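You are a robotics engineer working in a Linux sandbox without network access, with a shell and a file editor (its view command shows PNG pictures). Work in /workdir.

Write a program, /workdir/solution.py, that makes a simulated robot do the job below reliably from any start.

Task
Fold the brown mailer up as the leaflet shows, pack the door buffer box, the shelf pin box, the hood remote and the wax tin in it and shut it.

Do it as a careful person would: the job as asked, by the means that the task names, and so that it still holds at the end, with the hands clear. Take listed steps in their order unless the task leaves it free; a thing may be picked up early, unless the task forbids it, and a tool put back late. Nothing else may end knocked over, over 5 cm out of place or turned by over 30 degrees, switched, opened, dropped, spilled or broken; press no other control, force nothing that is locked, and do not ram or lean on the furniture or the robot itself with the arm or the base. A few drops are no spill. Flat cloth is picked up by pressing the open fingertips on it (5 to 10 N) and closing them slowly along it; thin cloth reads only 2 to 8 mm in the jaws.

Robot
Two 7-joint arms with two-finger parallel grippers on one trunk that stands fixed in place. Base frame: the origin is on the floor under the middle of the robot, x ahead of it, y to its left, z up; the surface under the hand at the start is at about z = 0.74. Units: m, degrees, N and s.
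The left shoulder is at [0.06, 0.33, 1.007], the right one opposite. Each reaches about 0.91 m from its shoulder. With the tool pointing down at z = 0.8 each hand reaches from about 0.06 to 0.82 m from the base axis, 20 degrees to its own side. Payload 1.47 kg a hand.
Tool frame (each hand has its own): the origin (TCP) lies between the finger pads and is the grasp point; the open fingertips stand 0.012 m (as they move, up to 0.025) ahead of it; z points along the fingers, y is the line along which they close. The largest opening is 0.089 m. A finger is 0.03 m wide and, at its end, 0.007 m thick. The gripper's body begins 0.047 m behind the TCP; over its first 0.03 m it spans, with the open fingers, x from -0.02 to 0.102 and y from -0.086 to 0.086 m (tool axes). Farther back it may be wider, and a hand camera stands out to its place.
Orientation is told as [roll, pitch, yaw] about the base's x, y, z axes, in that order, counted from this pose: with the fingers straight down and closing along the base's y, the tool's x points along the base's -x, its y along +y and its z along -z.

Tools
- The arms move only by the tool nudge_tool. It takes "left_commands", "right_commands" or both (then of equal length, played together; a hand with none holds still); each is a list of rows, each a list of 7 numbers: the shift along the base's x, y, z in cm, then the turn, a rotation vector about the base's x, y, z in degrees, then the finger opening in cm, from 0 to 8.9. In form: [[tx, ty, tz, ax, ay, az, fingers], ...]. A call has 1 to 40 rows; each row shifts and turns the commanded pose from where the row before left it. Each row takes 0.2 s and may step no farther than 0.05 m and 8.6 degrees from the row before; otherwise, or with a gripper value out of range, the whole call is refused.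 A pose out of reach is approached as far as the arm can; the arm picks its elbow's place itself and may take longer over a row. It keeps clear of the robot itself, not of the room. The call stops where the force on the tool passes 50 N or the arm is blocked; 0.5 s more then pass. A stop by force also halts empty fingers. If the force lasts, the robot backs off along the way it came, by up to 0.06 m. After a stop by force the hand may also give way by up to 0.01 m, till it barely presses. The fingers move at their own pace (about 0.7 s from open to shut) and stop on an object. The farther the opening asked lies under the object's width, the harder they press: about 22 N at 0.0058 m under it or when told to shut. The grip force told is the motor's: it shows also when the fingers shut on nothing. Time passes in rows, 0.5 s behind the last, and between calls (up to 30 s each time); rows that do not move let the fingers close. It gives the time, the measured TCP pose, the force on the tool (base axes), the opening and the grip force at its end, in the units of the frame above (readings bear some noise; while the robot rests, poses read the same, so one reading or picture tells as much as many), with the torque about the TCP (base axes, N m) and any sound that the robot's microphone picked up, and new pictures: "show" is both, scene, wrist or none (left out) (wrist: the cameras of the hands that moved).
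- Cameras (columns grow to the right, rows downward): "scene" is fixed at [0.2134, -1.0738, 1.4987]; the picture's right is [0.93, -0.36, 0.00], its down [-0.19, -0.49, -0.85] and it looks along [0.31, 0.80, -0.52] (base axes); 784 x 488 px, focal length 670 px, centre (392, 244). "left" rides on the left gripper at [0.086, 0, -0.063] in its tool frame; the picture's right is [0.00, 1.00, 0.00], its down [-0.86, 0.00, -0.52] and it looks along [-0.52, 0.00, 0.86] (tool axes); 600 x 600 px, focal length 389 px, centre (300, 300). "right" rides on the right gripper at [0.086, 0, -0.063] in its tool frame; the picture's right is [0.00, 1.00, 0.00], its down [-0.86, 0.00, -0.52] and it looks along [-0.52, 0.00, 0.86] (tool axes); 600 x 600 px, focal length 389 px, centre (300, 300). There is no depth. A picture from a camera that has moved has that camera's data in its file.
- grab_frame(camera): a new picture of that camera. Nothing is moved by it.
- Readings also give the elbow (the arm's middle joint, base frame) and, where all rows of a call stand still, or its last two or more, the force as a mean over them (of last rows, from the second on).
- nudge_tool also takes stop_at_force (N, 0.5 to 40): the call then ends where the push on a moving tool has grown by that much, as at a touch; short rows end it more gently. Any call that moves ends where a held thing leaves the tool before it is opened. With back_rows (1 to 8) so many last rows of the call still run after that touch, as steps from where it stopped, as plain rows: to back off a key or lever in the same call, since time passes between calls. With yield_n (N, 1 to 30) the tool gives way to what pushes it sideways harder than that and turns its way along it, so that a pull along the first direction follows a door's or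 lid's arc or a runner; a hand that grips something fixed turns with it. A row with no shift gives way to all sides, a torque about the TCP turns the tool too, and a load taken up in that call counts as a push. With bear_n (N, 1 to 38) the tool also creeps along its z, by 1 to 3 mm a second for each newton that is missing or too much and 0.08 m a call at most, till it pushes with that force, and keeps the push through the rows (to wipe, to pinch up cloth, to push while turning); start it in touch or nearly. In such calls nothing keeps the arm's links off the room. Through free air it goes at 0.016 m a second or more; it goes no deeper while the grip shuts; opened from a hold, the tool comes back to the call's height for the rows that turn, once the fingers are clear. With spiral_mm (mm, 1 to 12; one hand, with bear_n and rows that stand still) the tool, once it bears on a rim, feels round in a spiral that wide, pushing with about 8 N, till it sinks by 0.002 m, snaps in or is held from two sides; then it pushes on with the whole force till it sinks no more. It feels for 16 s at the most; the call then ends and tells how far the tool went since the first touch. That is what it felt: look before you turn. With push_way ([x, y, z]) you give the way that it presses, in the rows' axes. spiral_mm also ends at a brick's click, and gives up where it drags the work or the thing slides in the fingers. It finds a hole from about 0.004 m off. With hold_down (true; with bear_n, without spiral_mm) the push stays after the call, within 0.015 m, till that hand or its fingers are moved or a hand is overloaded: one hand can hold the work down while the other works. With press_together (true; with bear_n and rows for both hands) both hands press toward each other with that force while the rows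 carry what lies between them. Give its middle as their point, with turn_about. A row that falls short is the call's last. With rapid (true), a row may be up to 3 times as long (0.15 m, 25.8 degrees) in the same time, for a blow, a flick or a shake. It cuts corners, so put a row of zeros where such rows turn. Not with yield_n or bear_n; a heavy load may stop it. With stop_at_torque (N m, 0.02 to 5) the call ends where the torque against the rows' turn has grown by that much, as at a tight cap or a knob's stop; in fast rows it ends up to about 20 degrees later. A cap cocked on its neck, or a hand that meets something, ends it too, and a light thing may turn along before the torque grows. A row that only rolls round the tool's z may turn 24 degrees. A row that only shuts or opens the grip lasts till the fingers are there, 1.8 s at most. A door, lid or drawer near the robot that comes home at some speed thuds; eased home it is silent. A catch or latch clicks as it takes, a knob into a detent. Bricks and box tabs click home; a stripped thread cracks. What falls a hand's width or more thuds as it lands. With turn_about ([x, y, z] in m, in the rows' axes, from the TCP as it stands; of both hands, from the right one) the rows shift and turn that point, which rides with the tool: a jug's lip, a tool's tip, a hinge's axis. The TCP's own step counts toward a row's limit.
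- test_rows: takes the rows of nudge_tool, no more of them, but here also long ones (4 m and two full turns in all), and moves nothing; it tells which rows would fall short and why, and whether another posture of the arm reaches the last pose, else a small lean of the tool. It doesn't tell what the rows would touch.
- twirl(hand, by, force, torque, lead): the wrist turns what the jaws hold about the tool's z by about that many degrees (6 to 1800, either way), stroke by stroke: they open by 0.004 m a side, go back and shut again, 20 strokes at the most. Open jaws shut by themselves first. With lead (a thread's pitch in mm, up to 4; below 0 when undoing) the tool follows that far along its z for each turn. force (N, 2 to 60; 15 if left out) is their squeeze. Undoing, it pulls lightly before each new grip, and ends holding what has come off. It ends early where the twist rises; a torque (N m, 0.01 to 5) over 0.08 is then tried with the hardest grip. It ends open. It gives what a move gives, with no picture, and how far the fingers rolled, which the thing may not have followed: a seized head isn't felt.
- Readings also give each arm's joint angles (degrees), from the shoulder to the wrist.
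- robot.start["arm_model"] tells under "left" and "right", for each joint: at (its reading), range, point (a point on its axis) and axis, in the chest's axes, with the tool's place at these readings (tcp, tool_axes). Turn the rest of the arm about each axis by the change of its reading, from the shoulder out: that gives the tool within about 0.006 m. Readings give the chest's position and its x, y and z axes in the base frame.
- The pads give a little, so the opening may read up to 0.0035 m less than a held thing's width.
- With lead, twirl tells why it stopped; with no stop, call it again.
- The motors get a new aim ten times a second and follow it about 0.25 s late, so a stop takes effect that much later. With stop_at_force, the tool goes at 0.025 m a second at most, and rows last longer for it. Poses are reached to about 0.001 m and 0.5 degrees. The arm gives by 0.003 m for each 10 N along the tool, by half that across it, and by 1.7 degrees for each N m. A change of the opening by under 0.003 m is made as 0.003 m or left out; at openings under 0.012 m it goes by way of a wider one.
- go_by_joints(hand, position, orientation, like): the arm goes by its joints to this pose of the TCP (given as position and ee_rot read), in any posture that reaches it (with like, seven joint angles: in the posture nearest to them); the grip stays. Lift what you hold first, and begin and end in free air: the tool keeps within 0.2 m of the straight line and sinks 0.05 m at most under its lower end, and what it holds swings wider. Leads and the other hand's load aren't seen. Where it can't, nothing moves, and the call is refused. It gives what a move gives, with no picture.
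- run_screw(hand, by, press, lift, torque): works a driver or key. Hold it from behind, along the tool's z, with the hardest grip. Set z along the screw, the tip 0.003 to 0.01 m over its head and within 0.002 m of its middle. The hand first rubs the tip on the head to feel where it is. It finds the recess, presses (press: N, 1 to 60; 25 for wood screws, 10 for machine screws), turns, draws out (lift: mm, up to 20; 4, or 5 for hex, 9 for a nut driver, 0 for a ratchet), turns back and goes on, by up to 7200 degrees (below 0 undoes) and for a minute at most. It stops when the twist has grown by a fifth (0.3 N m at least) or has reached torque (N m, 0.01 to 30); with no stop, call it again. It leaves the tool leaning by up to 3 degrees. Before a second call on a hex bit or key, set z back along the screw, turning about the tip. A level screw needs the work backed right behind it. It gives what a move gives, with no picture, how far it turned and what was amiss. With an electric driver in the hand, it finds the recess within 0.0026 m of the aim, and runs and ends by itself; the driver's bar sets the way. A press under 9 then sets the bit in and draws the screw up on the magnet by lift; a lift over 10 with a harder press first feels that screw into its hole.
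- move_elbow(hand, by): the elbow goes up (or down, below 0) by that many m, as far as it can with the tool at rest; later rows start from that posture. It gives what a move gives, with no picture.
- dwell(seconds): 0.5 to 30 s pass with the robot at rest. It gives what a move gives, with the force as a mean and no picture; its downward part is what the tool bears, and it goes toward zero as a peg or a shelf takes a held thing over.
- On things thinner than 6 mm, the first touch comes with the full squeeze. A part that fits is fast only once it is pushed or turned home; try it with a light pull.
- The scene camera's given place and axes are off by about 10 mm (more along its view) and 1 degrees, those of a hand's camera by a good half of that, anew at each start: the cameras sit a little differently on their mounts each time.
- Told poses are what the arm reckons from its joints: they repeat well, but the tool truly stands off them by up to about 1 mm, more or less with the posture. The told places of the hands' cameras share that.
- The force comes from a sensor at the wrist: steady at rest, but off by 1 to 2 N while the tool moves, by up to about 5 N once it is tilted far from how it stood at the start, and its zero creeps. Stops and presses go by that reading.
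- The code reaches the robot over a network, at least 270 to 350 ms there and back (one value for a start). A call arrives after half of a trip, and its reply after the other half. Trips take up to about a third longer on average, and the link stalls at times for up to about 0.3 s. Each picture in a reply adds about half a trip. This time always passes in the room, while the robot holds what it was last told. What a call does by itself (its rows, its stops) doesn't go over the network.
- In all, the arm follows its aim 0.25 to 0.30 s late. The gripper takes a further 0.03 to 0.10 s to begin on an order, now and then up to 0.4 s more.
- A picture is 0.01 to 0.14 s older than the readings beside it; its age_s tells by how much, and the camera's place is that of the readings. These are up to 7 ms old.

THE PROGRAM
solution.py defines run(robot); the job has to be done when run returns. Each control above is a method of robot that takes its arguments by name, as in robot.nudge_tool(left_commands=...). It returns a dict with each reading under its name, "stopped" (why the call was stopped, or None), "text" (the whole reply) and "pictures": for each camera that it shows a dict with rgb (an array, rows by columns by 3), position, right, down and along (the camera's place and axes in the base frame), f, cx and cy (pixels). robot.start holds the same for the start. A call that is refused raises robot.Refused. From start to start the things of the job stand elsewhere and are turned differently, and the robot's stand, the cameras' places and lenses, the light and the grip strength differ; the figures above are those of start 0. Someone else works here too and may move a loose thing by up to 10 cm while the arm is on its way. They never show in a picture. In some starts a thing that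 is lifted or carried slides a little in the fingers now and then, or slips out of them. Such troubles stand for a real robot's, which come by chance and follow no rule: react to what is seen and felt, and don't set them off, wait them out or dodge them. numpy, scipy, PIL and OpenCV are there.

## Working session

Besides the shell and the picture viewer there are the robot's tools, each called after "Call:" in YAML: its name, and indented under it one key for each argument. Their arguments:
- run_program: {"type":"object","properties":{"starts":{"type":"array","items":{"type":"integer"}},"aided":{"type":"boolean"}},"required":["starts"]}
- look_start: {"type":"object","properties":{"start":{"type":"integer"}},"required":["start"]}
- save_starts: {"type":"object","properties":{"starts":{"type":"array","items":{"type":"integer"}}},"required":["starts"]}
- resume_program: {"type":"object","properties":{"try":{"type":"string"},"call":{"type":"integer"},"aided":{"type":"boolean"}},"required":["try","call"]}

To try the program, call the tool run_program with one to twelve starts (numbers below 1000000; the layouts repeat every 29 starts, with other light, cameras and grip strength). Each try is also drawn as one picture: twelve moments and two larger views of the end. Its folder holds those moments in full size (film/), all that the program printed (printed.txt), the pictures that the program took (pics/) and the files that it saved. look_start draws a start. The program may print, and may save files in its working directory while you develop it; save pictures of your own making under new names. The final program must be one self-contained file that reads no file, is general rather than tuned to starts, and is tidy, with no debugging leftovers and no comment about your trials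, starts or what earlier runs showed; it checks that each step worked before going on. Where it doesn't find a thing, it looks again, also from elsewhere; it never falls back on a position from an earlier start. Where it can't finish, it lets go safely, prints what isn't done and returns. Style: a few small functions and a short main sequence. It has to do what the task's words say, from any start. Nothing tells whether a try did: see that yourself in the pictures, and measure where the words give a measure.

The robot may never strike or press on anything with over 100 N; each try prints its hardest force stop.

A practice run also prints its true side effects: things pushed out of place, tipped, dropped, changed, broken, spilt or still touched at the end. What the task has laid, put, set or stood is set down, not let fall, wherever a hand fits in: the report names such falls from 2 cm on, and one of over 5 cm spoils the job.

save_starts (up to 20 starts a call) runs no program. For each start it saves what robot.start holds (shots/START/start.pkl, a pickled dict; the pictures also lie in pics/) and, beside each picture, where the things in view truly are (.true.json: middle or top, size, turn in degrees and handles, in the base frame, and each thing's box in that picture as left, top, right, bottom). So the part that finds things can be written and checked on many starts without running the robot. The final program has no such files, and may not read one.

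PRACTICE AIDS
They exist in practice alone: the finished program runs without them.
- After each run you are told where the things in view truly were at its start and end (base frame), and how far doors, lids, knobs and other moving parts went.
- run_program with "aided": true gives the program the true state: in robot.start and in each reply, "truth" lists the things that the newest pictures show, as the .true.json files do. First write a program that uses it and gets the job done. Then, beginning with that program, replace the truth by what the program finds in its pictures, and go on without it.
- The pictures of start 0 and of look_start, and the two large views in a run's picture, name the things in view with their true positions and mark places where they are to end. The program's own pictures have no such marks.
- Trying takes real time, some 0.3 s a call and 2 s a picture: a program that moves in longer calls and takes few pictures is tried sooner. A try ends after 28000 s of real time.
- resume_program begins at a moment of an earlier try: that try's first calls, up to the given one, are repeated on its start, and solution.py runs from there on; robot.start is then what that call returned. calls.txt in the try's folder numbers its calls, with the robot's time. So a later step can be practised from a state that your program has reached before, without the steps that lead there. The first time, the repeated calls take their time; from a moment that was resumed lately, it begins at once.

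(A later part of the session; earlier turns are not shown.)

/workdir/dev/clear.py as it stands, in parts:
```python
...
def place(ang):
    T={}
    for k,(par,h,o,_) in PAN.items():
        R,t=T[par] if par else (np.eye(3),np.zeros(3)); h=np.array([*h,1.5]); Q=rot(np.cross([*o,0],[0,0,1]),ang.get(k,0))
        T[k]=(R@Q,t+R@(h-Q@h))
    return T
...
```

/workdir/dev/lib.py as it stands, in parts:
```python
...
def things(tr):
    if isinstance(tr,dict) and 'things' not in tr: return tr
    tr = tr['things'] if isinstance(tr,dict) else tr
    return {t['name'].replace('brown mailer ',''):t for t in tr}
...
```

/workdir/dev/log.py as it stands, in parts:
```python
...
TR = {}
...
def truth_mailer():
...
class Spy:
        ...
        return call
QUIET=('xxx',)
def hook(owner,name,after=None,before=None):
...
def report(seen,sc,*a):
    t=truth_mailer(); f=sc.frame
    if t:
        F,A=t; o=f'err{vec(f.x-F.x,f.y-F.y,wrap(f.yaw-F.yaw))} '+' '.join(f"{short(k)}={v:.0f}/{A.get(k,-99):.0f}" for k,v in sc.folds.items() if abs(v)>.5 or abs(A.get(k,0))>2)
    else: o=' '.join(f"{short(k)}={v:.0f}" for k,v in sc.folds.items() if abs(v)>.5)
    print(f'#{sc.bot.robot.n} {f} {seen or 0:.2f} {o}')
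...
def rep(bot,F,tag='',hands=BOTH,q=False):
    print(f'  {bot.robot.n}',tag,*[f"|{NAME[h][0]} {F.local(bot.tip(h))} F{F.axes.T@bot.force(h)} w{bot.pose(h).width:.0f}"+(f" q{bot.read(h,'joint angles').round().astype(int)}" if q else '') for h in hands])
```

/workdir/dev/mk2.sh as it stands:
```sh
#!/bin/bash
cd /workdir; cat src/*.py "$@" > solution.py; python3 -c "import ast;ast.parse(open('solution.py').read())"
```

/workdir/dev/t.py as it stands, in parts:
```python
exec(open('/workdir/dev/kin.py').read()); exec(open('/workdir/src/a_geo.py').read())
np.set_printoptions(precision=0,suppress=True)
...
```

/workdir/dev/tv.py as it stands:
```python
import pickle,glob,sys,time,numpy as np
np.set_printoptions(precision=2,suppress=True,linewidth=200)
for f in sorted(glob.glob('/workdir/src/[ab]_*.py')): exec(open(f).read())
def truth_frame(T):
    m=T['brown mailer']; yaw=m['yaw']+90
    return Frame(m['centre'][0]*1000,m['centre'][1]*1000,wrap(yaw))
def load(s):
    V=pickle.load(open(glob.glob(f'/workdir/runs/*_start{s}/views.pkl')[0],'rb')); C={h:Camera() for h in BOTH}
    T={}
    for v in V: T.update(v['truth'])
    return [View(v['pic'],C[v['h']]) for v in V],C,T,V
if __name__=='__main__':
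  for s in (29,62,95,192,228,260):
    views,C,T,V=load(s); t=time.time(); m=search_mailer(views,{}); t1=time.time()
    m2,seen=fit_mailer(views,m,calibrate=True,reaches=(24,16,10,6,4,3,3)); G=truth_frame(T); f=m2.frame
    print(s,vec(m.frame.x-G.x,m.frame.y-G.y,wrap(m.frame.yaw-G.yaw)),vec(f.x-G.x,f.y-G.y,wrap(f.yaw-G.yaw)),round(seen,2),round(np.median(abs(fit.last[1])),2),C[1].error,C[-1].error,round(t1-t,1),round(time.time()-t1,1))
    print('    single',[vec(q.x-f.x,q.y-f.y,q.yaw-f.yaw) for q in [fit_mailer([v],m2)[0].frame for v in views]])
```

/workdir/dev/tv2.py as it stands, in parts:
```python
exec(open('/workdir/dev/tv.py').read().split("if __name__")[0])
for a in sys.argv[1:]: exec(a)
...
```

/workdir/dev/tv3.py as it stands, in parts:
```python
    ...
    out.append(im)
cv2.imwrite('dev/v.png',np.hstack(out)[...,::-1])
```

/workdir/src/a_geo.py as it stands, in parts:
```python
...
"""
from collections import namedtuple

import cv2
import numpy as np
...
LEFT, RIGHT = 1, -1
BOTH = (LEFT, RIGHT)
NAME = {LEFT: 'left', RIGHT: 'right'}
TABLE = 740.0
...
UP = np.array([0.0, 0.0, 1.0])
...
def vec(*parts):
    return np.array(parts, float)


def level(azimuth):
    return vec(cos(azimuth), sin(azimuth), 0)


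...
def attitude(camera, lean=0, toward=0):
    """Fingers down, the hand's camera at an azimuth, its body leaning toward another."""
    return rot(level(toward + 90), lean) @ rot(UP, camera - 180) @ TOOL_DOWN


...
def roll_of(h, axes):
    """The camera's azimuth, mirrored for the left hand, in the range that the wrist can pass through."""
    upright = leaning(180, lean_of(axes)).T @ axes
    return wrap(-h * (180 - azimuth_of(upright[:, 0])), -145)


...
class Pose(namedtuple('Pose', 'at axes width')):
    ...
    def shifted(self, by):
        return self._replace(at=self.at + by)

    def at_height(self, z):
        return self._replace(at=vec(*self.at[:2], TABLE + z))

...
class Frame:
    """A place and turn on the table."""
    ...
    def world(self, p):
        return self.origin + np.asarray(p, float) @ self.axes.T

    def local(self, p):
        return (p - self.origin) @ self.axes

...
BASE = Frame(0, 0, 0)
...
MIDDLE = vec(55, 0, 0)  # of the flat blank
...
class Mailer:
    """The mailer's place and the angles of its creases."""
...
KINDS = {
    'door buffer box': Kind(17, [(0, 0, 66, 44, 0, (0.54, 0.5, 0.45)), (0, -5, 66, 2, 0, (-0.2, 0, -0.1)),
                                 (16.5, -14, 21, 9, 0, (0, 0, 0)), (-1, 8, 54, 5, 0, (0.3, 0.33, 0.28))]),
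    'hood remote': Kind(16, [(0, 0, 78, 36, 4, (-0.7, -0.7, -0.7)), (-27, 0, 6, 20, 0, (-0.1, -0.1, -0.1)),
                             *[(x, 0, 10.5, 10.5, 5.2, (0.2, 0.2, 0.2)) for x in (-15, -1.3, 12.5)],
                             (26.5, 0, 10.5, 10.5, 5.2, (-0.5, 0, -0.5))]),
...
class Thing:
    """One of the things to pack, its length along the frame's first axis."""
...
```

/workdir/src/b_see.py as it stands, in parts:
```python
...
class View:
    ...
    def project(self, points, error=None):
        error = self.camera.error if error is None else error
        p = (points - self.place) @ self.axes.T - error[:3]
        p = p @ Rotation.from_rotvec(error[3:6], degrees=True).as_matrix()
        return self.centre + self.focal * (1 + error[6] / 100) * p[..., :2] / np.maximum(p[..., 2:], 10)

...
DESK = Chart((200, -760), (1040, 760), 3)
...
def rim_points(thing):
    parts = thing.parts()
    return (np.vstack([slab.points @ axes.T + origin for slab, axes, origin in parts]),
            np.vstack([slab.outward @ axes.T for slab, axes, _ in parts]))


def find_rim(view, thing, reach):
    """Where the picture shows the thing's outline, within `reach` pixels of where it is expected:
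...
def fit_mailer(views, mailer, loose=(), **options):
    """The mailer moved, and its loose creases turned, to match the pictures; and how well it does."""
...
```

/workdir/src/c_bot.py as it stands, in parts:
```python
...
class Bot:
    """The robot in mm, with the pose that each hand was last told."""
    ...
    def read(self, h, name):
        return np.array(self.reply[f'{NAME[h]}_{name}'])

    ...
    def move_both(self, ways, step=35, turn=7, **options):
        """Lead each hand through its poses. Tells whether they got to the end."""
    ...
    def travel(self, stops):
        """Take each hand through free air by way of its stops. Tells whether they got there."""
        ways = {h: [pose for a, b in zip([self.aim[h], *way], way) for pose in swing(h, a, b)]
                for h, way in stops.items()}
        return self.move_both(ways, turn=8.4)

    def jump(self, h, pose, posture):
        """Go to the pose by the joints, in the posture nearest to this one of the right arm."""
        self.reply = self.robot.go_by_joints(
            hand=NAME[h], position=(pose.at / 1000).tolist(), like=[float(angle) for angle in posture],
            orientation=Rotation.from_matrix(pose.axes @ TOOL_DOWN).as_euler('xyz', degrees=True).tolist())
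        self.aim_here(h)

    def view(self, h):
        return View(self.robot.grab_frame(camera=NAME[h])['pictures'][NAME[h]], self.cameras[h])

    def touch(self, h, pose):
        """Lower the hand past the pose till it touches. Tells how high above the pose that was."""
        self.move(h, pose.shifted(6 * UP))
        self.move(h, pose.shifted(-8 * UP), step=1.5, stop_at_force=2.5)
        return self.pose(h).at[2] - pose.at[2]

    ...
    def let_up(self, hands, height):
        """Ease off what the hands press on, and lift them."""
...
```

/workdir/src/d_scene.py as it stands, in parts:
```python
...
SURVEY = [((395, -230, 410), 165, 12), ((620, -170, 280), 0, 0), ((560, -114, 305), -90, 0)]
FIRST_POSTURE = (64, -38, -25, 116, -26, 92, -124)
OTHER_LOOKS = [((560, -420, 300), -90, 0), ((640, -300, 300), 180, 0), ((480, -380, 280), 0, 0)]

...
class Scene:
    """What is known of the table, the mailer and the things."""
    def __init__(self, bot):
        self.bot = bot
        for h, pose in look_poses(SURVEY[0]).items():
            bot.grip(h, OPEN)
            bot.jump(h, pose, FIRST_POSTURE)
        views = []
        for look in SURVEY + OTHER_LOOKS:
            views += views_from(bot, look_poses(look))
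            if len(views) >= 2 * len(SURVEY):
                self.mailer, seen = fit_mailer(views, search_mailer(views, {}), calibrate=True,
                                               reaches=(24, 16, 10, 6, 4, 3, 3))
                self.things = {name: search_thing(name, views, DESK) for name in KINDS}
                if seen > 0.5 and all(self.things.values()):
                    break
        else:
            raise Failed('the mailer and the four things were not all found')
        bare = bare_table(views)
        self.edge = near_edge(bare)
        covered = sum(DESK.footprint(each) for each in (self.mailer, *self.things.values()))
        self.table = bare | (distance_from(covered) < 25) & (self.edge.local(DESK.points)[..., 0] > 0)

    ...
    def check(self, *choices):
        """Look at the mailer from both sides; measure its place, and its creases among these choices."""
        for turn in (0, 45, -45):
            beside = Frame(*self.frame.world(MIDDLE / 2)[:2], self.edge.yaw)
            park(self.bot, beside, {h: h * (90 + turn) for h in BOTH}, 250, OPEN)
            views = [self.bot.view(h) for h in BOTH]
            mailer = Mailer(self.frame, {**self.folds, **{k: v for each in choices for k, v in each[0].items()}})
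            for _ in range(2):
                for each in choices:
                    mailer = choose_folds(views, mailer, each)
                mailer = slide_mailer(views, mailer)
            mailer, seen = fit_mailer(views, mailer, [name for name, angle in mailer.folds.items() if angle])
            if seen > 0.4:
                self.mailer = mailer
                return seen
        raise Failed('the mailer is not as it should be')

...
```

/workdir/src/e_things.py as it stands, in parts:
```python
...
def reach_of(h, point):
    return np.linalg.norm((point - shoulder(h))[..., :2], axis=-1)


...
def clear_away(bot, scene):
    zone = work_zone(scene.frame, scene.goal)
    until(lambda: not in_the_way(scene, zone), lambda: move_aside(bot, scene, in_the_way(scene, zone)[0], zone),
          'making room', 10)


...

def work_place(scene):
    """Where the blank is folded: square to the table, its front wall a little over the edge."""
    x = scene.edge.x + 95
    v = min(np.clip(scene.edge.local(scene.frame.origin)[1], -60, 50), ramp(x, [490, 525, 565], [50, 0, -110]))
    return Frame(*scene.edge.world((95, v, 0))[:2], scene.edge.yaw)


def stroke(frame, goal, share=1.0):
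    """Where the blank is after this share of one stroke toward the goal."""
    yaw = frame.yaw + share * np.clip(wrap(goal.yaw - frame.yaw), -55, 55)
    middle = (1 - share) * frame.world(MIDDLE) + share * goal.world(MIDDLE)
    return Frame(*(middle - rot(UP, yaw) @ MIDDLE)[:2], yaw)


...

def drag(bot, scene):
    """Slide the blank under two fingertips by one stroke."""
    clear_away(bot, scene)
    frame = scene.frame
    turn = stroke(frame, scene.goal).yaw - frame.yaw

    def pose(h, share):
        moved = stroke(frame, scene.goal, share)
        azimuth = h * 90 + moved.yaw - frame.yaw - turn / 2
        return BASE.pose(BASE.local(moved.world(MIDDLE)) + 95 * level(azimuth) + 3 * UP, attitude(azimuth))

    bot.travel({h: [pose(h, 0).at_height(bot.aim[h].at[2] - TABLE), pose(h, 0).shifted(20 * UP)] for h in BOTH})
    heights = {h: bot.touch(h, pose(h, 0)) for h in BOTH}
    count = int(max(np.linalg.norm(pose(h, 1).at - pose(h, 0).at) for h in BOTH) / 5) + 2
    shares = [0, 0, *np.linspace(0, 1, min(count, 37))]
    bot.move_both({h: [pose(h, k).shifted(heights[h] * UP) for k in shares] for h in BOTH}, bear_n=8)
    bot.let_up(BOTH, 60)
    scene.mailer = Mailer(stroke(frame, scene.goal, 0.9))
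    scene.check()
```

```bash
cd /workdir; python3 - <<'E'
s=open('/workdir/dev/log.py').read()
s=s.replace("TR = {}\n","""TR = {}
import builtins
LOG=open('log.txt','w')
def print(*a,**k): builtins.print(*a,**{**k,'file':LOG},flush=True)
def resumed(bot,run):
    d=pickle.load(open(f'/workdir/runs/{run}/scene.pkl','rb')); sc=Scene.__new__(Scene); sc.bot=bot
    for h in BOTH: bot.cameras[h].error,bot.cameras[h].gain=d['cams'][h]
    sc.edge=Frame(d['edge'][0],0,d['edge'][1]); sh=DESK.points.shape[:2]; sc.table=np.unpackbits(d['table'])[:sh[0]*sh[1]].reshape(sh)>0
    for c in ('scene','left','right'): bot.robot.grab_frame(camera=c)
    F,A=truth_mailer(); sc.mailer=Mailer(F,{k:v for k,v in A.items() if abs(v)>2}); sc.goal=work_place(sc); sc.things={}
    for n in KINDS:
        t=TR.get(n)
        if t: c=np.array(t['centre'])*1000; sc.things[n]=Thing(n,Frame(c[0],c[1],t['yaw']+90*(n=='hood remote')),3*(abs(F.local(c))[:2]<(59,95)).all())
    report(0,sc); return sc
def guarded(f):
    try: f()
    except Exception: traceback.print_exc(file=LOG); LOG.flush(); builtins.print('FAILED')
""")
s=s.replace("QUIET=('xxx',)","QUIET=('hardest press','stops so far')")
open('/workdir/dev/log.py','w').write(s)

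s=open('/workdir/src/c_bot.py').read()
s=s.replace('''    def jump(self, h, pose, posture):
        """Go to the pose by the joints, in the posture nearest to this one of the right arm."""
        self.reply = self.robot.go_by_joints(
            hand=NAME[h], position=(pose.at / 1000).tolist(), like=[float(angle) for angle in posture],
''','''    def jump(self, h, pose):
        """Go to the pose by the joints, with the elbow high and well away from the other arm."""
        self.reply = self.robot.go_by_joints(
            hand=NAME[h], position=(pose.at / 1000).tolist(), like=[5, -10, 0, 110, 0, 75, 10 - roll_of(h, pose.axes)],
''')
open('/workdir/src/c_bot.py','w').write(s)
s=open('/workdir/src/d_scene.py').read()
s=s.replace("FIRST_POSTURE = (64, -38, -25, 116, -26, 92, -124)\n","").replace("bot.jump(h, pose, FIRST_POSTURE)","bot.jump(h, pose)")
s=s.replace("""            views = [self.bot.view(h) for h in BOTH]
            mailer =""","""            for h in BOTH:
                if abs(self.bot.read(h, 'joint angles')[2]) > 20:
                    self.bot.jump(h, self.bot.aim[h])
            views = [self.bot.view(h) for h in BOTH]
            mailer =""")
open('/workdir/src/d_scene.py','w').write(s)
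s=open('/workdir/src/e_things.py').read()
s=s[:s.index("def drag(bot")]+'''def drag(bot, scene, force=8, pace=5, lead=2):
    """Slide the blank under two fingertips by one stroke."""
    clear_away(bot, scene)
    frame = scene.frame
    turn = stroke(frame, scene.goal).yaw - frame.yaw

    def pose(h, share):
        moved = stroke(frame, scene.goal, share)
        point = moved.world(MIDDLE) + 95 * level(h * 90 + moved.yaw - frame.yaw - turn / 2)
        return BASE.pose(BASE.local(point) + 9 * UP, attitude(h * 90, 22, h * 100))

    bot.travel({h: [pose(h, 0).at_height(bot.aim[h].at[2] - TABLE), pose(h, 0).shifted(20 * UP)] for h in BOTH})
    heights = {h: bot.touch(h, pose(h, 0)) for h in BOTH}
    count = int(max(np.linalg.norm(pose(h, 1).at - pose(h, 0).at) for h in BOTH) / pace) + 2
    shares = [*[0] * lead, *np.linspace(0, 1, min(count, 39 - lead))]
    rep(bot, BASE, heights, q=True)
    bot.move_both({h: [pose(h, k).shifted(heights[h] * UP) for k in shares] for h in BOTH}, bear_n=force)
    rep(bot, BASE, [bot.pose(h).at - pose(h, 1).at for h in BOTH], q=True)
    bot.let_up(BOTH, 60)
    scene.mailer = Mailer(stroke(frame, scene.goal, 0.9))
    scene.check()
'''
open('/workdir/src/e_things.py','w').write(s)
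E
cat > dev/e.py <<'E'
def run(robot):
    bot=Bot(Spy(robot))
    def f():
        scene=resumed(bot,'050_start62'); scene.check(); rep(bot,BASE,'look',q=True)
        for a in ((8,5,2),(8,10,6),(15,5,6),(15,10,6),(5,10,6)):
            print(a,scene.frame.world(MIDDLE),scene.goal.world(MIDDLE)); drag(bot,scene,*a); rep(bot,BASE,'look',q=True)
    guarded(f)
E
dev/mk2.sh dev/log.py dev/e.py
```

```text
(no output)
```

Call:
resume_program:
  try: "050_start62"
  call: 58
  aided: true

```text
start 62: the program ran to its end; ended at 266 s after 81 calls; force stops 0; side effects: none; picture: runs/051_start62/film.png
truly, at the start (base frame, m): brown mailer middle [0.612, 0.052, 0.741], turned 57.0 degrees; door buffer box middle [0.513, -0.327, 0.748], turned -156.0 degrees; brown mailer inside top [0.609, 0.054, 0.743], turned 57.0 degrees; shelf pin box middle [0.518, 0.341, 0.749], turned -41.0 degrees; hood remote middle [0.676, -0.352, 0.748], turned 89.0 degrees; wax tin middle [0.8, 0.292, 0.749], turned 24.0 degrees; brown mailer lid middle [0.461, 0.149, 0.741], turned to -0.0 degrees (shut 90.0, open 0.0); brown mailer tuck flap middle [0.39, 0.195, 0.741], turned to -0.0 degrees (shut 90.0, open 0.0); brown mailer left lid wing middle [0.401, 0.057, 0.741], turned to 0.0 degrees (shut 90.0, open 0.0); brown mailer back wall middle [0.536, 0.101, 0.741], turned to -0.0 degrees (shut 90.0, open 0.0); brown mailer right lid wing middle [0.52, 0.242, 0.741], turned to 0.0 degrees (shut 90.0, open 0.0); brown mailer left back ear middle [0.472, -0.002, 0.741], turned to 0.0 degrees (shut 90.0, open 0.0); brown mailer left inner wall middle [0.505, -0.115, 0.741], turned to 0.0 degrees (shut 90.0, open 0.0); brown mailer right back ear middle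 [0.603, 0.202, 0.741], turned to 0.0 degrees (shut 90.0, open 0.0); brown mailer left wall top middle [0.523, -0.087, 0.741], turned to 0.0 degrees (shut 90.0, open 0.0); brown mailer left outer wall middle [0.542, -0.057, 0.741], turned to -0.0 degrees (shut 90.0, open 0.0)
truly, at the end (base frame, m): brown mailer middle [0.49, -0.012, 0.742], turned -79.0 degrees; door buffer box middle [0.551, -0.365, 0.748], turned -156.0 degrees; brown mailer inside top [0.494, -0.011, 0.743], turned -79.0 degrees; shelf pin box middle [0.583, 0.359, 0.749], turned -40.0 degrees; hood remote middle [0.676, -0.352, 0.748], turned 89.0 degrees; wax tin middle [0.709, 0.329, 0.749], turned 24.0 degrees; brown mailer right inner wall middle [0.526, -0.208, 0.742], turned to 0.0 degrees (shut 90.0, open 0.0); brown mailer left inner wall middle [0.453, 0.184, 0.742], turned to 0.0 degrees (shut 90.0, open 0.0); brown mailer right wall top middle [0.52, -0.174, 0.742], turned to 0.0 degrees (shut 90.0, open 0.0); brown mailer left wall top middle [0.46, 0.15, 0.742], turned to 0.0 degrees (shut 90.0, open 0.0); brown mailer right outer wall middle [0.513, -0.14, 0.742], turned to 0.0 degrees (shut 90.0, open 0.0); brown mailer right front ear middle [0.424, -0.147, 0.742], turned to 0.0 degrees (shut 90.0, open 0.0); brown mailer left outer wall middle [0.466, 0.116, 0.742], turned to 0.0 degrees (shut 90.0, open 0.0); brown mailer left back ear middle [0.555, 0.124, 0.742], turned to 0.0 degrees (shut 90.0, open 0.0); brown mailer right back ear middle [0.6, -0.115, 0.742], turned to 0.1 degrees (shut 90.0, open 0.0); brown mailer left lid wing middle [0.647, 0.13, 0.742], turned to 0.2 degrees (shut 90.0, open 0.0)
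truly, parts that move: brown mailer lid turns from 90 (shut) to 0 (open) degrees: -0 at the start, -0 to -0 on the way, -0 at the end; brown mailer tuck flap turns from 90 (shut) to 0 (open) degrees: -0 at the start, -0 to -0 on the way, 0 at the end; brown mailer left lid wing turns from 90 (shut) to 0 (open) degrees: 0 at the start, 0 to 0.2 on the way, 0.2 at the end; brown mailer back wall turns from 90 (shut) to 0 (open) degrees: -0 at the start, -0 to -0 on the way, -0 at the end; brown mailer right lid wing turns from 90 (shut) to 0 (open) degrees: 0 at the start, 0 to 0.2 on the way, 0.2 at the end; brown mailer left back ear turns from 90 (shut) to 0 (open) degrees: 0 at the start, 0 to 0.2 on the way, 0 at the end; brown mailer left inner wall turns from 90 (shut) to 0 (open) degrees: 0 at the start, 0 to 0 on the way, 0 at the end; brown mailer right back ear turns from 90 (shut) to 0 (open) degrees: 0 at the start, 0 to 0.1 on the way, 0.1 at the end
```

```bash
cd /workdir; cat $(ls -d runs/* | tail -1)/log.txt
```

```text
#3 F(580.0,-1.0,113.0) 0.00 err[0. 0. 0.] 
#8 F(579.6,-3.5,112.6) 0.77 err[-0.4 -2.5 -0.4] 
  8 look |l [552.1 279.  237.6] F[ 0.1  0.5 -0.4] w89 q[  6   4   0 108   0  68  96] |r [ 556.  -230.9  237.8] F[ 0.1  0.4 -0.1] w88 q[ 13   6  -1 106   0  68 101]
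(8, 5, 2) [558.4  47.2 740. ] [538.9  -1.3 740. ]
#15 aside door buffer box F(513.0,-325.0,204.0) [ 551. -364.]
  30 {1: np.float64(-0.3849376020368709), -1: np.float64(-0.1849376020369391)} |l [514.  131.7   8.6] F[-0.4  0.3  0.1] w0 q[ 10  20   9 131  42  25  70] |r [602.  -36.8   8.8] F[0.3 0.1 0.8] w0 q[ 21  36   4 105  33  30  86]
  31 [array([ 0.3, -0.2, -0.6]), array([ 7.2,  4. , -0.7])] |l [583.   82.8   8.4] F[-1.8  2.3  3.8] w0 q[ 16  31   5 113  34  29  81] |r [502.8 -81.6   8.4] F[ 5.4 -0.7 11.3] w0 q[ 16  21  10 131  44  20  75]
  SHORT 32 right [-5.5 -1.  -7.4] [-0.2  0.8  0.1] [ 2.1 -0.8  2.7] [ 17.  21.  10. 130.  43.  21.  76.]
#36 F(545.4,-45.5,89.2) 0.77 err[-0.6 -2.5  0.2] 
  36 look |l [511.8 233.4 238.1] F[ 0.2  0.2 -0.3] w88 q[ 19  -3  -7 116   0  66 103] |r [ 513.4 -275.7  236.9] F[ 0.3  0.7 -0.4] w89 q[ 12  -3  -5 117   0  67  97]
(8, 10, 6) [546.1   9.5 740. ] [538.9  -1.3 740. ]
  41 {1: np.float64(-0.28493760203696183), -1: np.float64(-0.4849376020368936)} |l [502.4  93.5   8.7] F[-0.3  0.2  0. ] w0 q[ 22  20   3 130  47  23  72] |r [587.8 -73.9   8.5] F[0.8 0.6 0.5] w0 q[ 15  32   6 111  33  30  83]
  42 [array([ 0.1,  0.2, -0.7]), array([ 8.3,  2.5, -0.7])] |l [582.9  83.2   8.3] F[-2.3  1.8  4.3] w0 q[ 22  31  -1 113  40  31  78] |r [503.8 -83.2   8.3] F[ 6.2 -2.3 10.8] w0 q[ 14  21  12 131  42  20  76]
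  SHORT 43 right [-5.8  0.6 -7.2] [0.1 0.8 0.1] [ 0.6 -1.5  2.9] [ 14.  21.  12. 130.  41.  21.  77.]
#47 F(521.3,-49.6,71.6) 0.79 err[-0.7 -1.6  0.6] 
  47 look |l [501.3 237.5 238.3] F[ 0.4  0.2 -0.5] w89 q[ 26  -4 -13 118  -1  66 103] |r [ 503.9 -272.1  236.7] F[-0.2  0.   0.2] w89 q[ 10  -5  -2 119   0  66  97]
(15, 5, 6) [538.7   2.6 740. ] [538.9  -1.3 740. ]
  52 {1: np.float64(-0.5849376020369164), -1: np.float64(-0.08493760203691636)} |l [494.8  87.1   8.4] F[-0.3  0.1  0.1] w0 q[ 31  20  -5 131  52  25  70] |r [581.3 -81.3   8.9] F[0.1 0.4 0.5] w0 q[ 14  31   8 113  32  29  82]
  53 [array([ 1.3, -2.4, -0.9]), array([11.2,  3.3, -1. ])] |l [584.   80.6   8.1] F[-5.7  2.5 10.9] w0 q[ 28  32  -8 112  45  33  74] |r [507.  -82.3   8.1] F[ 7.9 -3.3 16.1] w0 q[ 13  22  14 130  41  19  77]
  SHORT 54 left [-0.7  0.  -6.7] [-0.1 -0.1 -0.1] [-0.1  0.4 -0.2] [ 28.  32.  -8. 111.  45.  33.  75.]
  SHORT 54 right [ -8.6   1.1 -10.4] [-0.1  1.5  0.4] [ 1.4 -1.4  3.3] [ 13.  21.  13. 130.  40.  21.  78.]
#59 F(508.1,-43.8,52.3) 0.74 err[-1.9 -0.8  0.3] 
  59 look |l [495.8 243.4 237.9] F[ 0.2  0.  -0.5] w89 q[ 11  -6   0 120   0  66 101] |r [ 498.6 -265.7  235. ] F[-0.2  0.3 -0.2] w89 q[  9  -6   0 120   0  66  98]
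(15, 10, 6) [541.7  -0.2 740. ] [538.9  -1.3 740. ]
  64 {1: np.float64(-0.28493760203696183), -1: np.float64(-0.3849376020368709)} |l [501.1  85.3   8.7] F[-0.2  0.4  0. ] w0 q[ 13  21  12 130  40  21  78] |r [581.1 -84.7   8.6] F[ 0.3 -0.5  0.6] w0 q[ 12  31   9 114  32  29  82]
  65 [array([ 0.5, -1.2, -0.9]), array([12.3,  2.8, -0.9])] |l [580.9  83.    8.1] F[-5.4  2.9 10.5] w0 q[ 14  31   7 114  33  29  82] |r [510.4 -83.9   8.2] F[ 7.3 -4.5 17.9] w0 q[ 12  22  14 130  40  19  77]
  SHORT 66 right [-10.6   1.7 -11.6] [-0.   1.6  0.2] [ 0.  -1.6  3.9] [ 12.  22.  14. 130.  39.  21.  79.]
#70 F(491.3,-23.9,24.2) 0.67 err[-1.7 -1.9  0.2] 
  70 look |l [494.5 250.5 237.9] F[ 0.1 -0.1 -0.6] w89 q[ 15  -6  -5 120  -1  66 101] |r [ 497.8 -257.9  236.9] F[-0.1  0.4  0.2] w89 q[  9  -6   1 119   0  66  99]
(5, 10, 6) [541.4  -1.4 740. ] [538.9  -1.3 740. ]
  75 {1: np.float64(-0.3849376020368709), -1: np.float64(-0.3849376020368709)} |l [522.   91.4   8.6] F[0.  0.2 0. ] w0 q[ 18  23   6 127  43  24  75] |r [560.8 -93.6   8.6] F[0.1 0.  0.4] w0 q[ 12  28   9 119  35  27  79]
  76 [array([ 0.1, -0.5, -0.7]), array([ 2. ,  1.3, -0.5])] |l [558.6  91.1   8.3] F[-2.3  0.9  4.8] w0 q[ 18  27   3 119  39  28  77] |r [521.6 -93.    8.5] F[ 3.  -0.8  5.3] w0 q[ 12  23  12 128  39  22  77]
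#81 F(489.1,-12.8,10.7) 0.68 err[-0.9 -0.8  0.1] 
  81 look |l [494.6 252.  238.1] F[ 0.4 -0.1 -0.9] w89 q[ 19  -6  -9 120  -1  66 101] |r [ 498.4 -257.1  236.4] F[ 0.2  0.6 -0.3] w89 q[ 10  -6  -1 120   0  66  99]
```

```bash
cd /workdir; python3 - <<'E'
s=open('/workdir/src/e_things.py').read()
s=s[:s.index("def drag(bot")]+'''def drag_points(scene):
    """For each hand the middle of a small flap that stays on the table, in reach and well to its side."""
    frames = [stroke(scene.frame, scene.goal, share) for share in (0, 0.5, 1)]
    spots = [vec(u, s * v, 0) for u, v in ((-90, 120), (0, 130), (0, 198), (90, 120), (185, 112)) for s in BOTH]

    def margin(pair):
        left, right = (np.array([frame.world(spot) for frame in frames]) for spot in pair)
        return min(*(left - right)[:, 1] / 2 - 80, *scene.edge.local(np.r_[left, right])[:, 0],
                   *730 - reach_of(LEFT, left), *730 - reach_of(RIGHT, right))

    return dict(zip(BOTH, max(permutations(spots, 2), key=margin)))


def drag(bot, scene, force=8, pace=5, lead=2):
    """Slide the blank under two fingertips by one stroke."""
    clear_away(bot, scene)
    points = drag_points(scene)

    def pose(h, share, z=0):
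        point = stroke(scene.frame, scene.goal, share).world(points[h])
        return BASE.pose(BASE.local(point) + (z + 7) * UP, attitude(h * 90, 15, h * 100))

    bot.travel({h: [pose(h, 0).at_height(bot.aim[h].at[2] - TABLE), pose(h, 0, 20)] for h in BOTH})
    heights = {h: bot.touch(h, pose(h, 0)) for h in BOTH}
    count = int(max(np.linalg.norm(pose(h, 1).at - pose(h, 0).at) for h in BOTH) / pace) + 2
    shares = [*[0] * lead, *np.linspace(0, 1, min(count, 39 - lead))]
    rep(bot, BASE, points, q=True)
    bot.move_both({h: [pose(h, k, heights[h]) for k in shares] for h in BOTH}, bear_n=force)
    rep(bot, BASE, [bot.pose(h).at - pose(h, 1).at for h in BOTH], q=True)
    bot.let_up(BOTH, 60)
    scene.mailer = Mailer(stroke(scene.frame, scene.goal, 0.9))
    scene.check()
'''
open('/workdir/src/e_things.py','w').write(s)
s=open('/workdir/src/a_geo.py').read()
s=s.replace("from collections import namedtuple\n","from collections import namedtuple\nfrom itertools import permutations\n")
open('/workdir/src/a_geo.py','w').write(s)
E
cat > dev/e.py <<'E'
def run(robot):
    bot=Bot(Spy(robot))
    def f():
        scene=resumed(bot,'050_start62'); scene.goal=Frame(484,20,0); scene.check()
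        for a in ((8,5,2),(8,10,6),(5,10,6),(5,5,6)):
            print(a,scene.frame.world(MIDDLE),scene.goal.world(MIDDLE)); drag(bot,scene,*a)
    guarded(f)
E
dev/mk2.sh dev/log.py dev/e.py
```

```text
(no output)
```

Call:
resume_program:
  try: "050_start62"
  call: 58
  aided: true

```text
start 62: the program ran to its end; ended at 245 s after 70 calls; force stops 0; side effects: none; picture: runs/052_start62/film.png
truly, at the start (base frame, m): brown mailer middle [0.612, 0.052, 0.741], turned 57.0 degrees; door buffer box middle [0.513, -0.327, 0.748], turned -156.0 degrees; brown mailer inside top [0.609, 0.054, 0.743], turned 57.0 degrees; shelf pin box middle [0.518, 0.341, 0.749], turned -41.0 degrees; hood remote middle [0.676, -0.352, 0.748], turned 89.0 degrees; wax tin middle [0.8, 0.292, 0.749], turned 24.0 degrees; brown mailer lid middle [0.461, 0.149, 0.741], turned to -0.0 degrees (shut 90.0, open 0.0); brown mailer tuck flap middle [0.39, 0.195, 0.741], turned to -0.0 degrees (shut 90.0, open 0.0); brown mailer left lid wing middle [0.401, 0.057, 0.741], turned to 0.0 degrees (shut 90.0, open 0.0); brown mailer back wall middle [0.536, 0.101, 0.741], turned to -0.0 degrees (shut 90.0, open 0.0); brown mailer right lid wing middle [0.52, 0.242, 0.741], turned to 0.0 degrees (shut 90.0, open 0.0); brown mailer left back ear middle [0.472, -0.002, 0.741], turned to 0.0 degrees (shut 90.0, open 0.0); brown mailer left inner wall middle [0.505, -0.115, 0.741], turned to 0.0 degrees (shut 90.0, open 0.0); brown mailer right back ear middle [0.603, 0.202, 0.741], turned to 0.0 degrees (shut 90.0, open 0.0); brown mailer left wall top middle [0.523, -0.087, 0.741], turned to 0.0 degrees (shut 90.0, open 0.0); brown mailer left outer wall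 middle [0.542, -0.057, 0.741], turned to -0.0 degrees (shut 90.0, open 0.0)
truly, at the end (base frame, m): brown mailer middle [0.487, 0.017, 0.742], turned -87.0 degrees; door buffer box middle [0.526, -0.353, 0.748], turned -156.0 degrees; brown mailer inside top [0.491, 0.017, 0.743], turned -87.0 degrees; shelf pin box middle [0.583, 0.359, 0.749], turned -40.0 degrees; hood remote middle [0.676, -0.352, 0.748], turned 89.0 degrees; wax tin middle [0.709, 0.329, 0.749], turned 24.0 degrees; brown mailer right inner wall middle [0.496, -0.182, 0.741], turned to 0.0 degrees (shut 90.0, open 0.0); brown mailer left inner wall middle [0.478, 0.216, 0.742], turned to 0.0 degrees (shut 90.0, open 0.0); brown mailer right wall top middle [0.495, -0.148, 0.742], turned to -0.0 degrees (shut 90.0, open 0.0); brown mailer left wall top middle [0.48, 0.182, 0.742], turned to 0.0 degrees (shut 90.0, open 0.0); brown mailer right outer wall middle [0.493, -0.113, 0.742], turned to 0.0 degrees (shut 90.0, open 0.0); brown mailer left outer wall middle [0.481, 0.147, 0.742], turned to 0.0 degrees (shut 90.0, open 0.0); brown mailer left back ear middle [0.571, 0.142, 0.741], turned to -0.0 degrees (shut 90.0, open 0.0); brown mailer right front ear middle [0.404, -0.108, 0.742], turned to 0.0 degrees (shut 90.0, open 0.0); brown mailer right back ear middle [0.582, -0.1, 0.742], turned to 0.0 degrees (shut 90.0, open 0.0); brown mailer left front ear middle [0.393, 0.134, 0.742], turned to 0.0 degrees (shut 90.0, open 0.0)
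truly, parts that move: brown mailer lid turns from 90 (shut) to 0 (open) degrees: -0 at the start, -0 to -0 on the way, 0 at the end; brown mailer tuck flap turns from 90 (shut) to 0 (open) degrees: -0 at the start, -0 to -0 on the way, 0 at the end; brown mailer left lid wing turns from 90 (shut) to 0 (open) degrees: 0 at the start, 0 to 0.1 on the way, 0 at the end; brown mailer back wall turns from 90 (shut) to 0 (open) degrees: -0 at the start, -0 to -0 on the way, -0 at the end; brown mailer right lid wing turns from 90 (shut) to 0 (open) degrees: 0 at the start, 0 to 0.1 on the way, 0 at the end; brown mailer left back ear turns from 90 (shut) to 0 (open) degrees: 0 at the start, 0 to 0 on the way, -0 at the end; brown mailer left inner wall turns from 90 (shut) to 0 (open) degrees: 0 at the start, 0 to 0 on the way, 0 at the end; brown mailer right back ear turns from 90 (shut) to 0 (open) degrees: 0 at the start, 0 to 0 on the way, 0 at the end
```

```bash
cd /workdir; cat $(ls -d runs/* | tail -1)/log.txt
```

```text
#3 F(580.0,-1.0,113.0) 0.00 err[0. 0. 0.] 
#8 F(579.6,-3.4,112.6) 0.81 err[-0.4 -2.4 -0.4] 
(8, 5, 2) [558.5  47.4 740. ] [539.  20. 740.]
#15 aside door buffer box F(513.0,-325.0,204.0) [ 527. -352.]
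  30 {1: array([ 185., -112.,    0.]), -1: array([ -90., -120.,    0.])} |l [611.9 210.2   6.9] F[ 0.  -0.1 -0.3] w0 q[  7  31   2 110  23  36  80] |r [725.9 -40.1   6.8] F[0.  0.1 0.9] w0 q[22 60 -5 60 21 54 99]
  31 [array([ 0.4,  1.2, -0.5]), array([ 5.2,  2.8, -0.6])] |l [703.7  71.2   6.4] F[0.  3.3 4.7] w0 q[18 52  0 74 18 48 97] |r [ 568.2 -164.     6.4] F[4.  0.5 9.8] w0 q[ 17  26  -2 120  29  30  80]
#36 F(517.3,-41.1,69.5) 0.77 err[-0.7 -2.1  0.5] 
(8, 10, 6) [536.5  10.4 740. ] [539.  20. 740.]
  41 {1: array([185., 112.,   0.]), -1: array([   0., -198.,    0.])} |l [476.7 171.4   6.8] F[ 0.   0.1 -0.1] w0 q[ 22  14  -4 139  37  25  75] |r [ 701.3 -110.2    6.9] F[0.1 0.2 0.5] w0 q[17 50 -3 78 22 48 91]
  42 [array([ 0.3,  0.6, -0.4]), array([ 6.9,  1.7, -0.5])] |l [637.1 161.7   6.6] F[-1.8  1.5  4.6] w0 q[ 19  37  -7 102  29  39  81] |r [ 543.  -183.8    6.5] F[ 5.2 -0.1 10.9] w0 q[ 14  22   0 127  30  27  77]
  SHORT 43 right [-6.   0.9 -7. ] [-0.   1.2  0.1] [ 1.2 -1.4  2.5] [ 14.  22.  -1. 126.  30.  29.  78.]
#47 F(485.2,-18.1,28.5) 0.73 err[-1.8 -1.1  0.3] 
(5, 10, 6) [533.5   8.2 740. ] [539.  20. 740.]
  52 {1: array([ 90., 120.,   0.]), -1: array([   0., -198.,    0.])} |l [507.2 130.    6.8] F[0.  0.1 0.1] w0 q[ 30  20  -8 130  36  27  80] |r [ 578.2 -192.5    6.9] F[0.4 0.  0.3] w0 q[ 14  27  -3 118  29  33  77]
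  53 [array([ 0.1, -0.7, -0.5]), array([ 1.7,  1.1, -0.3])] |l [574.1 139.3   6.5] F[-1.4  0.   3.3] w0 q[ 26  28 -10 116  34  34  79] |r [ 485.8 -176.9    6.7] F[ 1.8 -0.4  4.3] w0 q[ 16  15   0 138  34  24  76]
#58 F(486.9,6.5,9.9) 0.59 err[-1.1 -1.5  0.3] 
(5, 5, 6) [541.1  16.  740. ] [539.  20. 740.]
  63 {1: array([ 90., 120.,   0.]), -1: array([   0., -198.,    0.])} |l [555.7 139.7   6.9] F[0.  0.1 0. ] w0 q[ 29  26 -12 120  36  32  79] |r [ 521.2 -189.     7. ] F[0.3 0.1 0.2] w0 q[ 15  19  -1 131  32  28  75]
  64 [array([-0. , -0.7, -0.5]), array([ 2. ,  0.2, -0.3])] |l [574.  139.3   6.5] F[-1.5  0.3  2.9] w0 q[ 28  29 -12 116  35  34  79] |r [ 486.3 -177.8    6.7] F[ 1.8 -1.2  4. ] w0 q[ 16  15   0 138  34  24  76]
#70 F(487.1,16.4,2.6) 0.64 err[ 0.1 -0.6  0. ] 
```

```bash
cd /workdir; python3 - <<'E'
s=open('/workdir/src/e_things.py').read()
s=s[:s.index("def drag(bot")]+'''def drag(bot, scene):
    """Slide the blank under two fingertips by one stroke."""
    clear_away(bot, scene)
    points = drag_points(scene)

    def pose(h, share, z=0):
        point = stroke(scene.frame, scene.goal, share).world(points[h])
        return BASE.pose(BASE.local(point) + (z + 7) * UP, attitude(h * 90, 15, h * 100))

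    bot.travel({h: [pose(h, 0).at_height(bot.aim[h].at[2] - TABLE), pose(h, 0, 20)] for h in BOTH})
    heights = {h: bot.touch(h, pose(h, 0)) for h in BOTH}
    count = int(max(np.linalg.norm(pose(h, CREEP).at - pose(h, 0).at) for h in BOTH) / 7) + 2
    shares = [0, 0, 0, 0, *np.linspace(0, CREEP, min(count, 35))]
    bot.move_both({h: [pose(h, k, heights[h]) for k in shares] for h in BOTH}, bear_n=9)
    bot.let_up(BOTH, 60)
    scene.mailer = Mailer(stroke(scene.frame, scene.goal))
    scene.check()
'''
s=s.replace("for share in (0, 0.5, 1)]","for share in (0, CREEP / 2, CREEP)]").replace("-55, 55)","-50, 50)").replace("def work_place(","CREEP = 1.2  # fingertips that drag the card go this much farther than it does\n\n\ndef work_place(")
open('/workdir/src/e_things.py','w').write(s)
E
cat > dev/tv4.py <<'E'
exec(open('/workdir/dev/tv.py').read().split("if __name__")[0])
from collections import defaultdict
R=defaultdict(list); im=np.full((1000,900,3),255,np.uint8)
for s in (29,62,95,192,228,260):
    views,C,T,V=load(s); G=truth_frame(T); m,seen=fit_mailer(views,Mailer(G),calibrate=True,reaches=(16,10,6,4,3,3))
    pts,out=rim_points(m)
    for w in views:
        idx,nrm,found,n=find_rim(w,m,4); at=w.project(pts[idx]); k=np.sum((w.project(pts[idx]+out[idx])-at)*nrm,1)
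        res=(found-np.sum(at*nrm,1))/k; face=np.sum(out[idx]*(w.place-pts[idx]),1)/(w.place[2]-740)
        for i,r,f in zip(idx,res,face):
            p=m.frame.local(pts[i]); R[(round(p[0],1),round(abs(p[1]),1))].append((r,f,p[2]>1))
A=np.array([x for v in R.values() for x in v])
for top in (0,1):
    for lo,hi in ((-3,-1),(-1,-.5),(-.5,-.2),(-.2,.2),(.2,.5),(.5,1),(1,3)):
        a=A[(A[:,2]==top)&(A[:,1]>lo)&(A[:,1]<=hi)]
        if len(a): print(top,lo,hi,len(a),np.median(a[:,0]).round(2),np.std(a[:,0]).round(2))
im=np.full((760,1400,3),255,np.uint8)
for j,((u,v),r) in enumerate(sorted(R.items())):
    r=np.array(r); r=r[(r[:,2]==1)&(r[:,1]<0.1)]
    if len(r)>3:
        x=np.median(r[:,0]); c=(int(u*3+440),int(730-v*3)); cv2.circle(im,c,2,(0,0,255) if x>.5 else (255,0,0) if x<-.5 else (0,160,0),-1)
        if j%2==0: cv2.putText(im,f'{x:.1f}',(c[0]+3,c[1]-4),0,0.35,(0,0,0))
cv2.imwrite('dev/v.png',im)
E
python3 dev/tv4.py
```

```text
0 -3 -1 114 2.92 0.98
0 -1 -0.5 555 1.99 1.61
0 -0.5 -0.2 952 1.05 1.47
0 -0.2 0.2 2420 0.23 1.15
0 0.2 0.5 1326 -0.15 1.09
0 0.5 1 272 -0.8 2.4
1 -3 -1 984 -0.23 1.38
1 -1 -0.5 2981 -0.03 1.48
1 -0.5 -0.2 1624 0.06 1.26
1 -0.2 0.2 2421 0.27 1.11
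1 0.2 0.5 971 0.68 1.17
1 0.5 1 150 1.28 2.57
```

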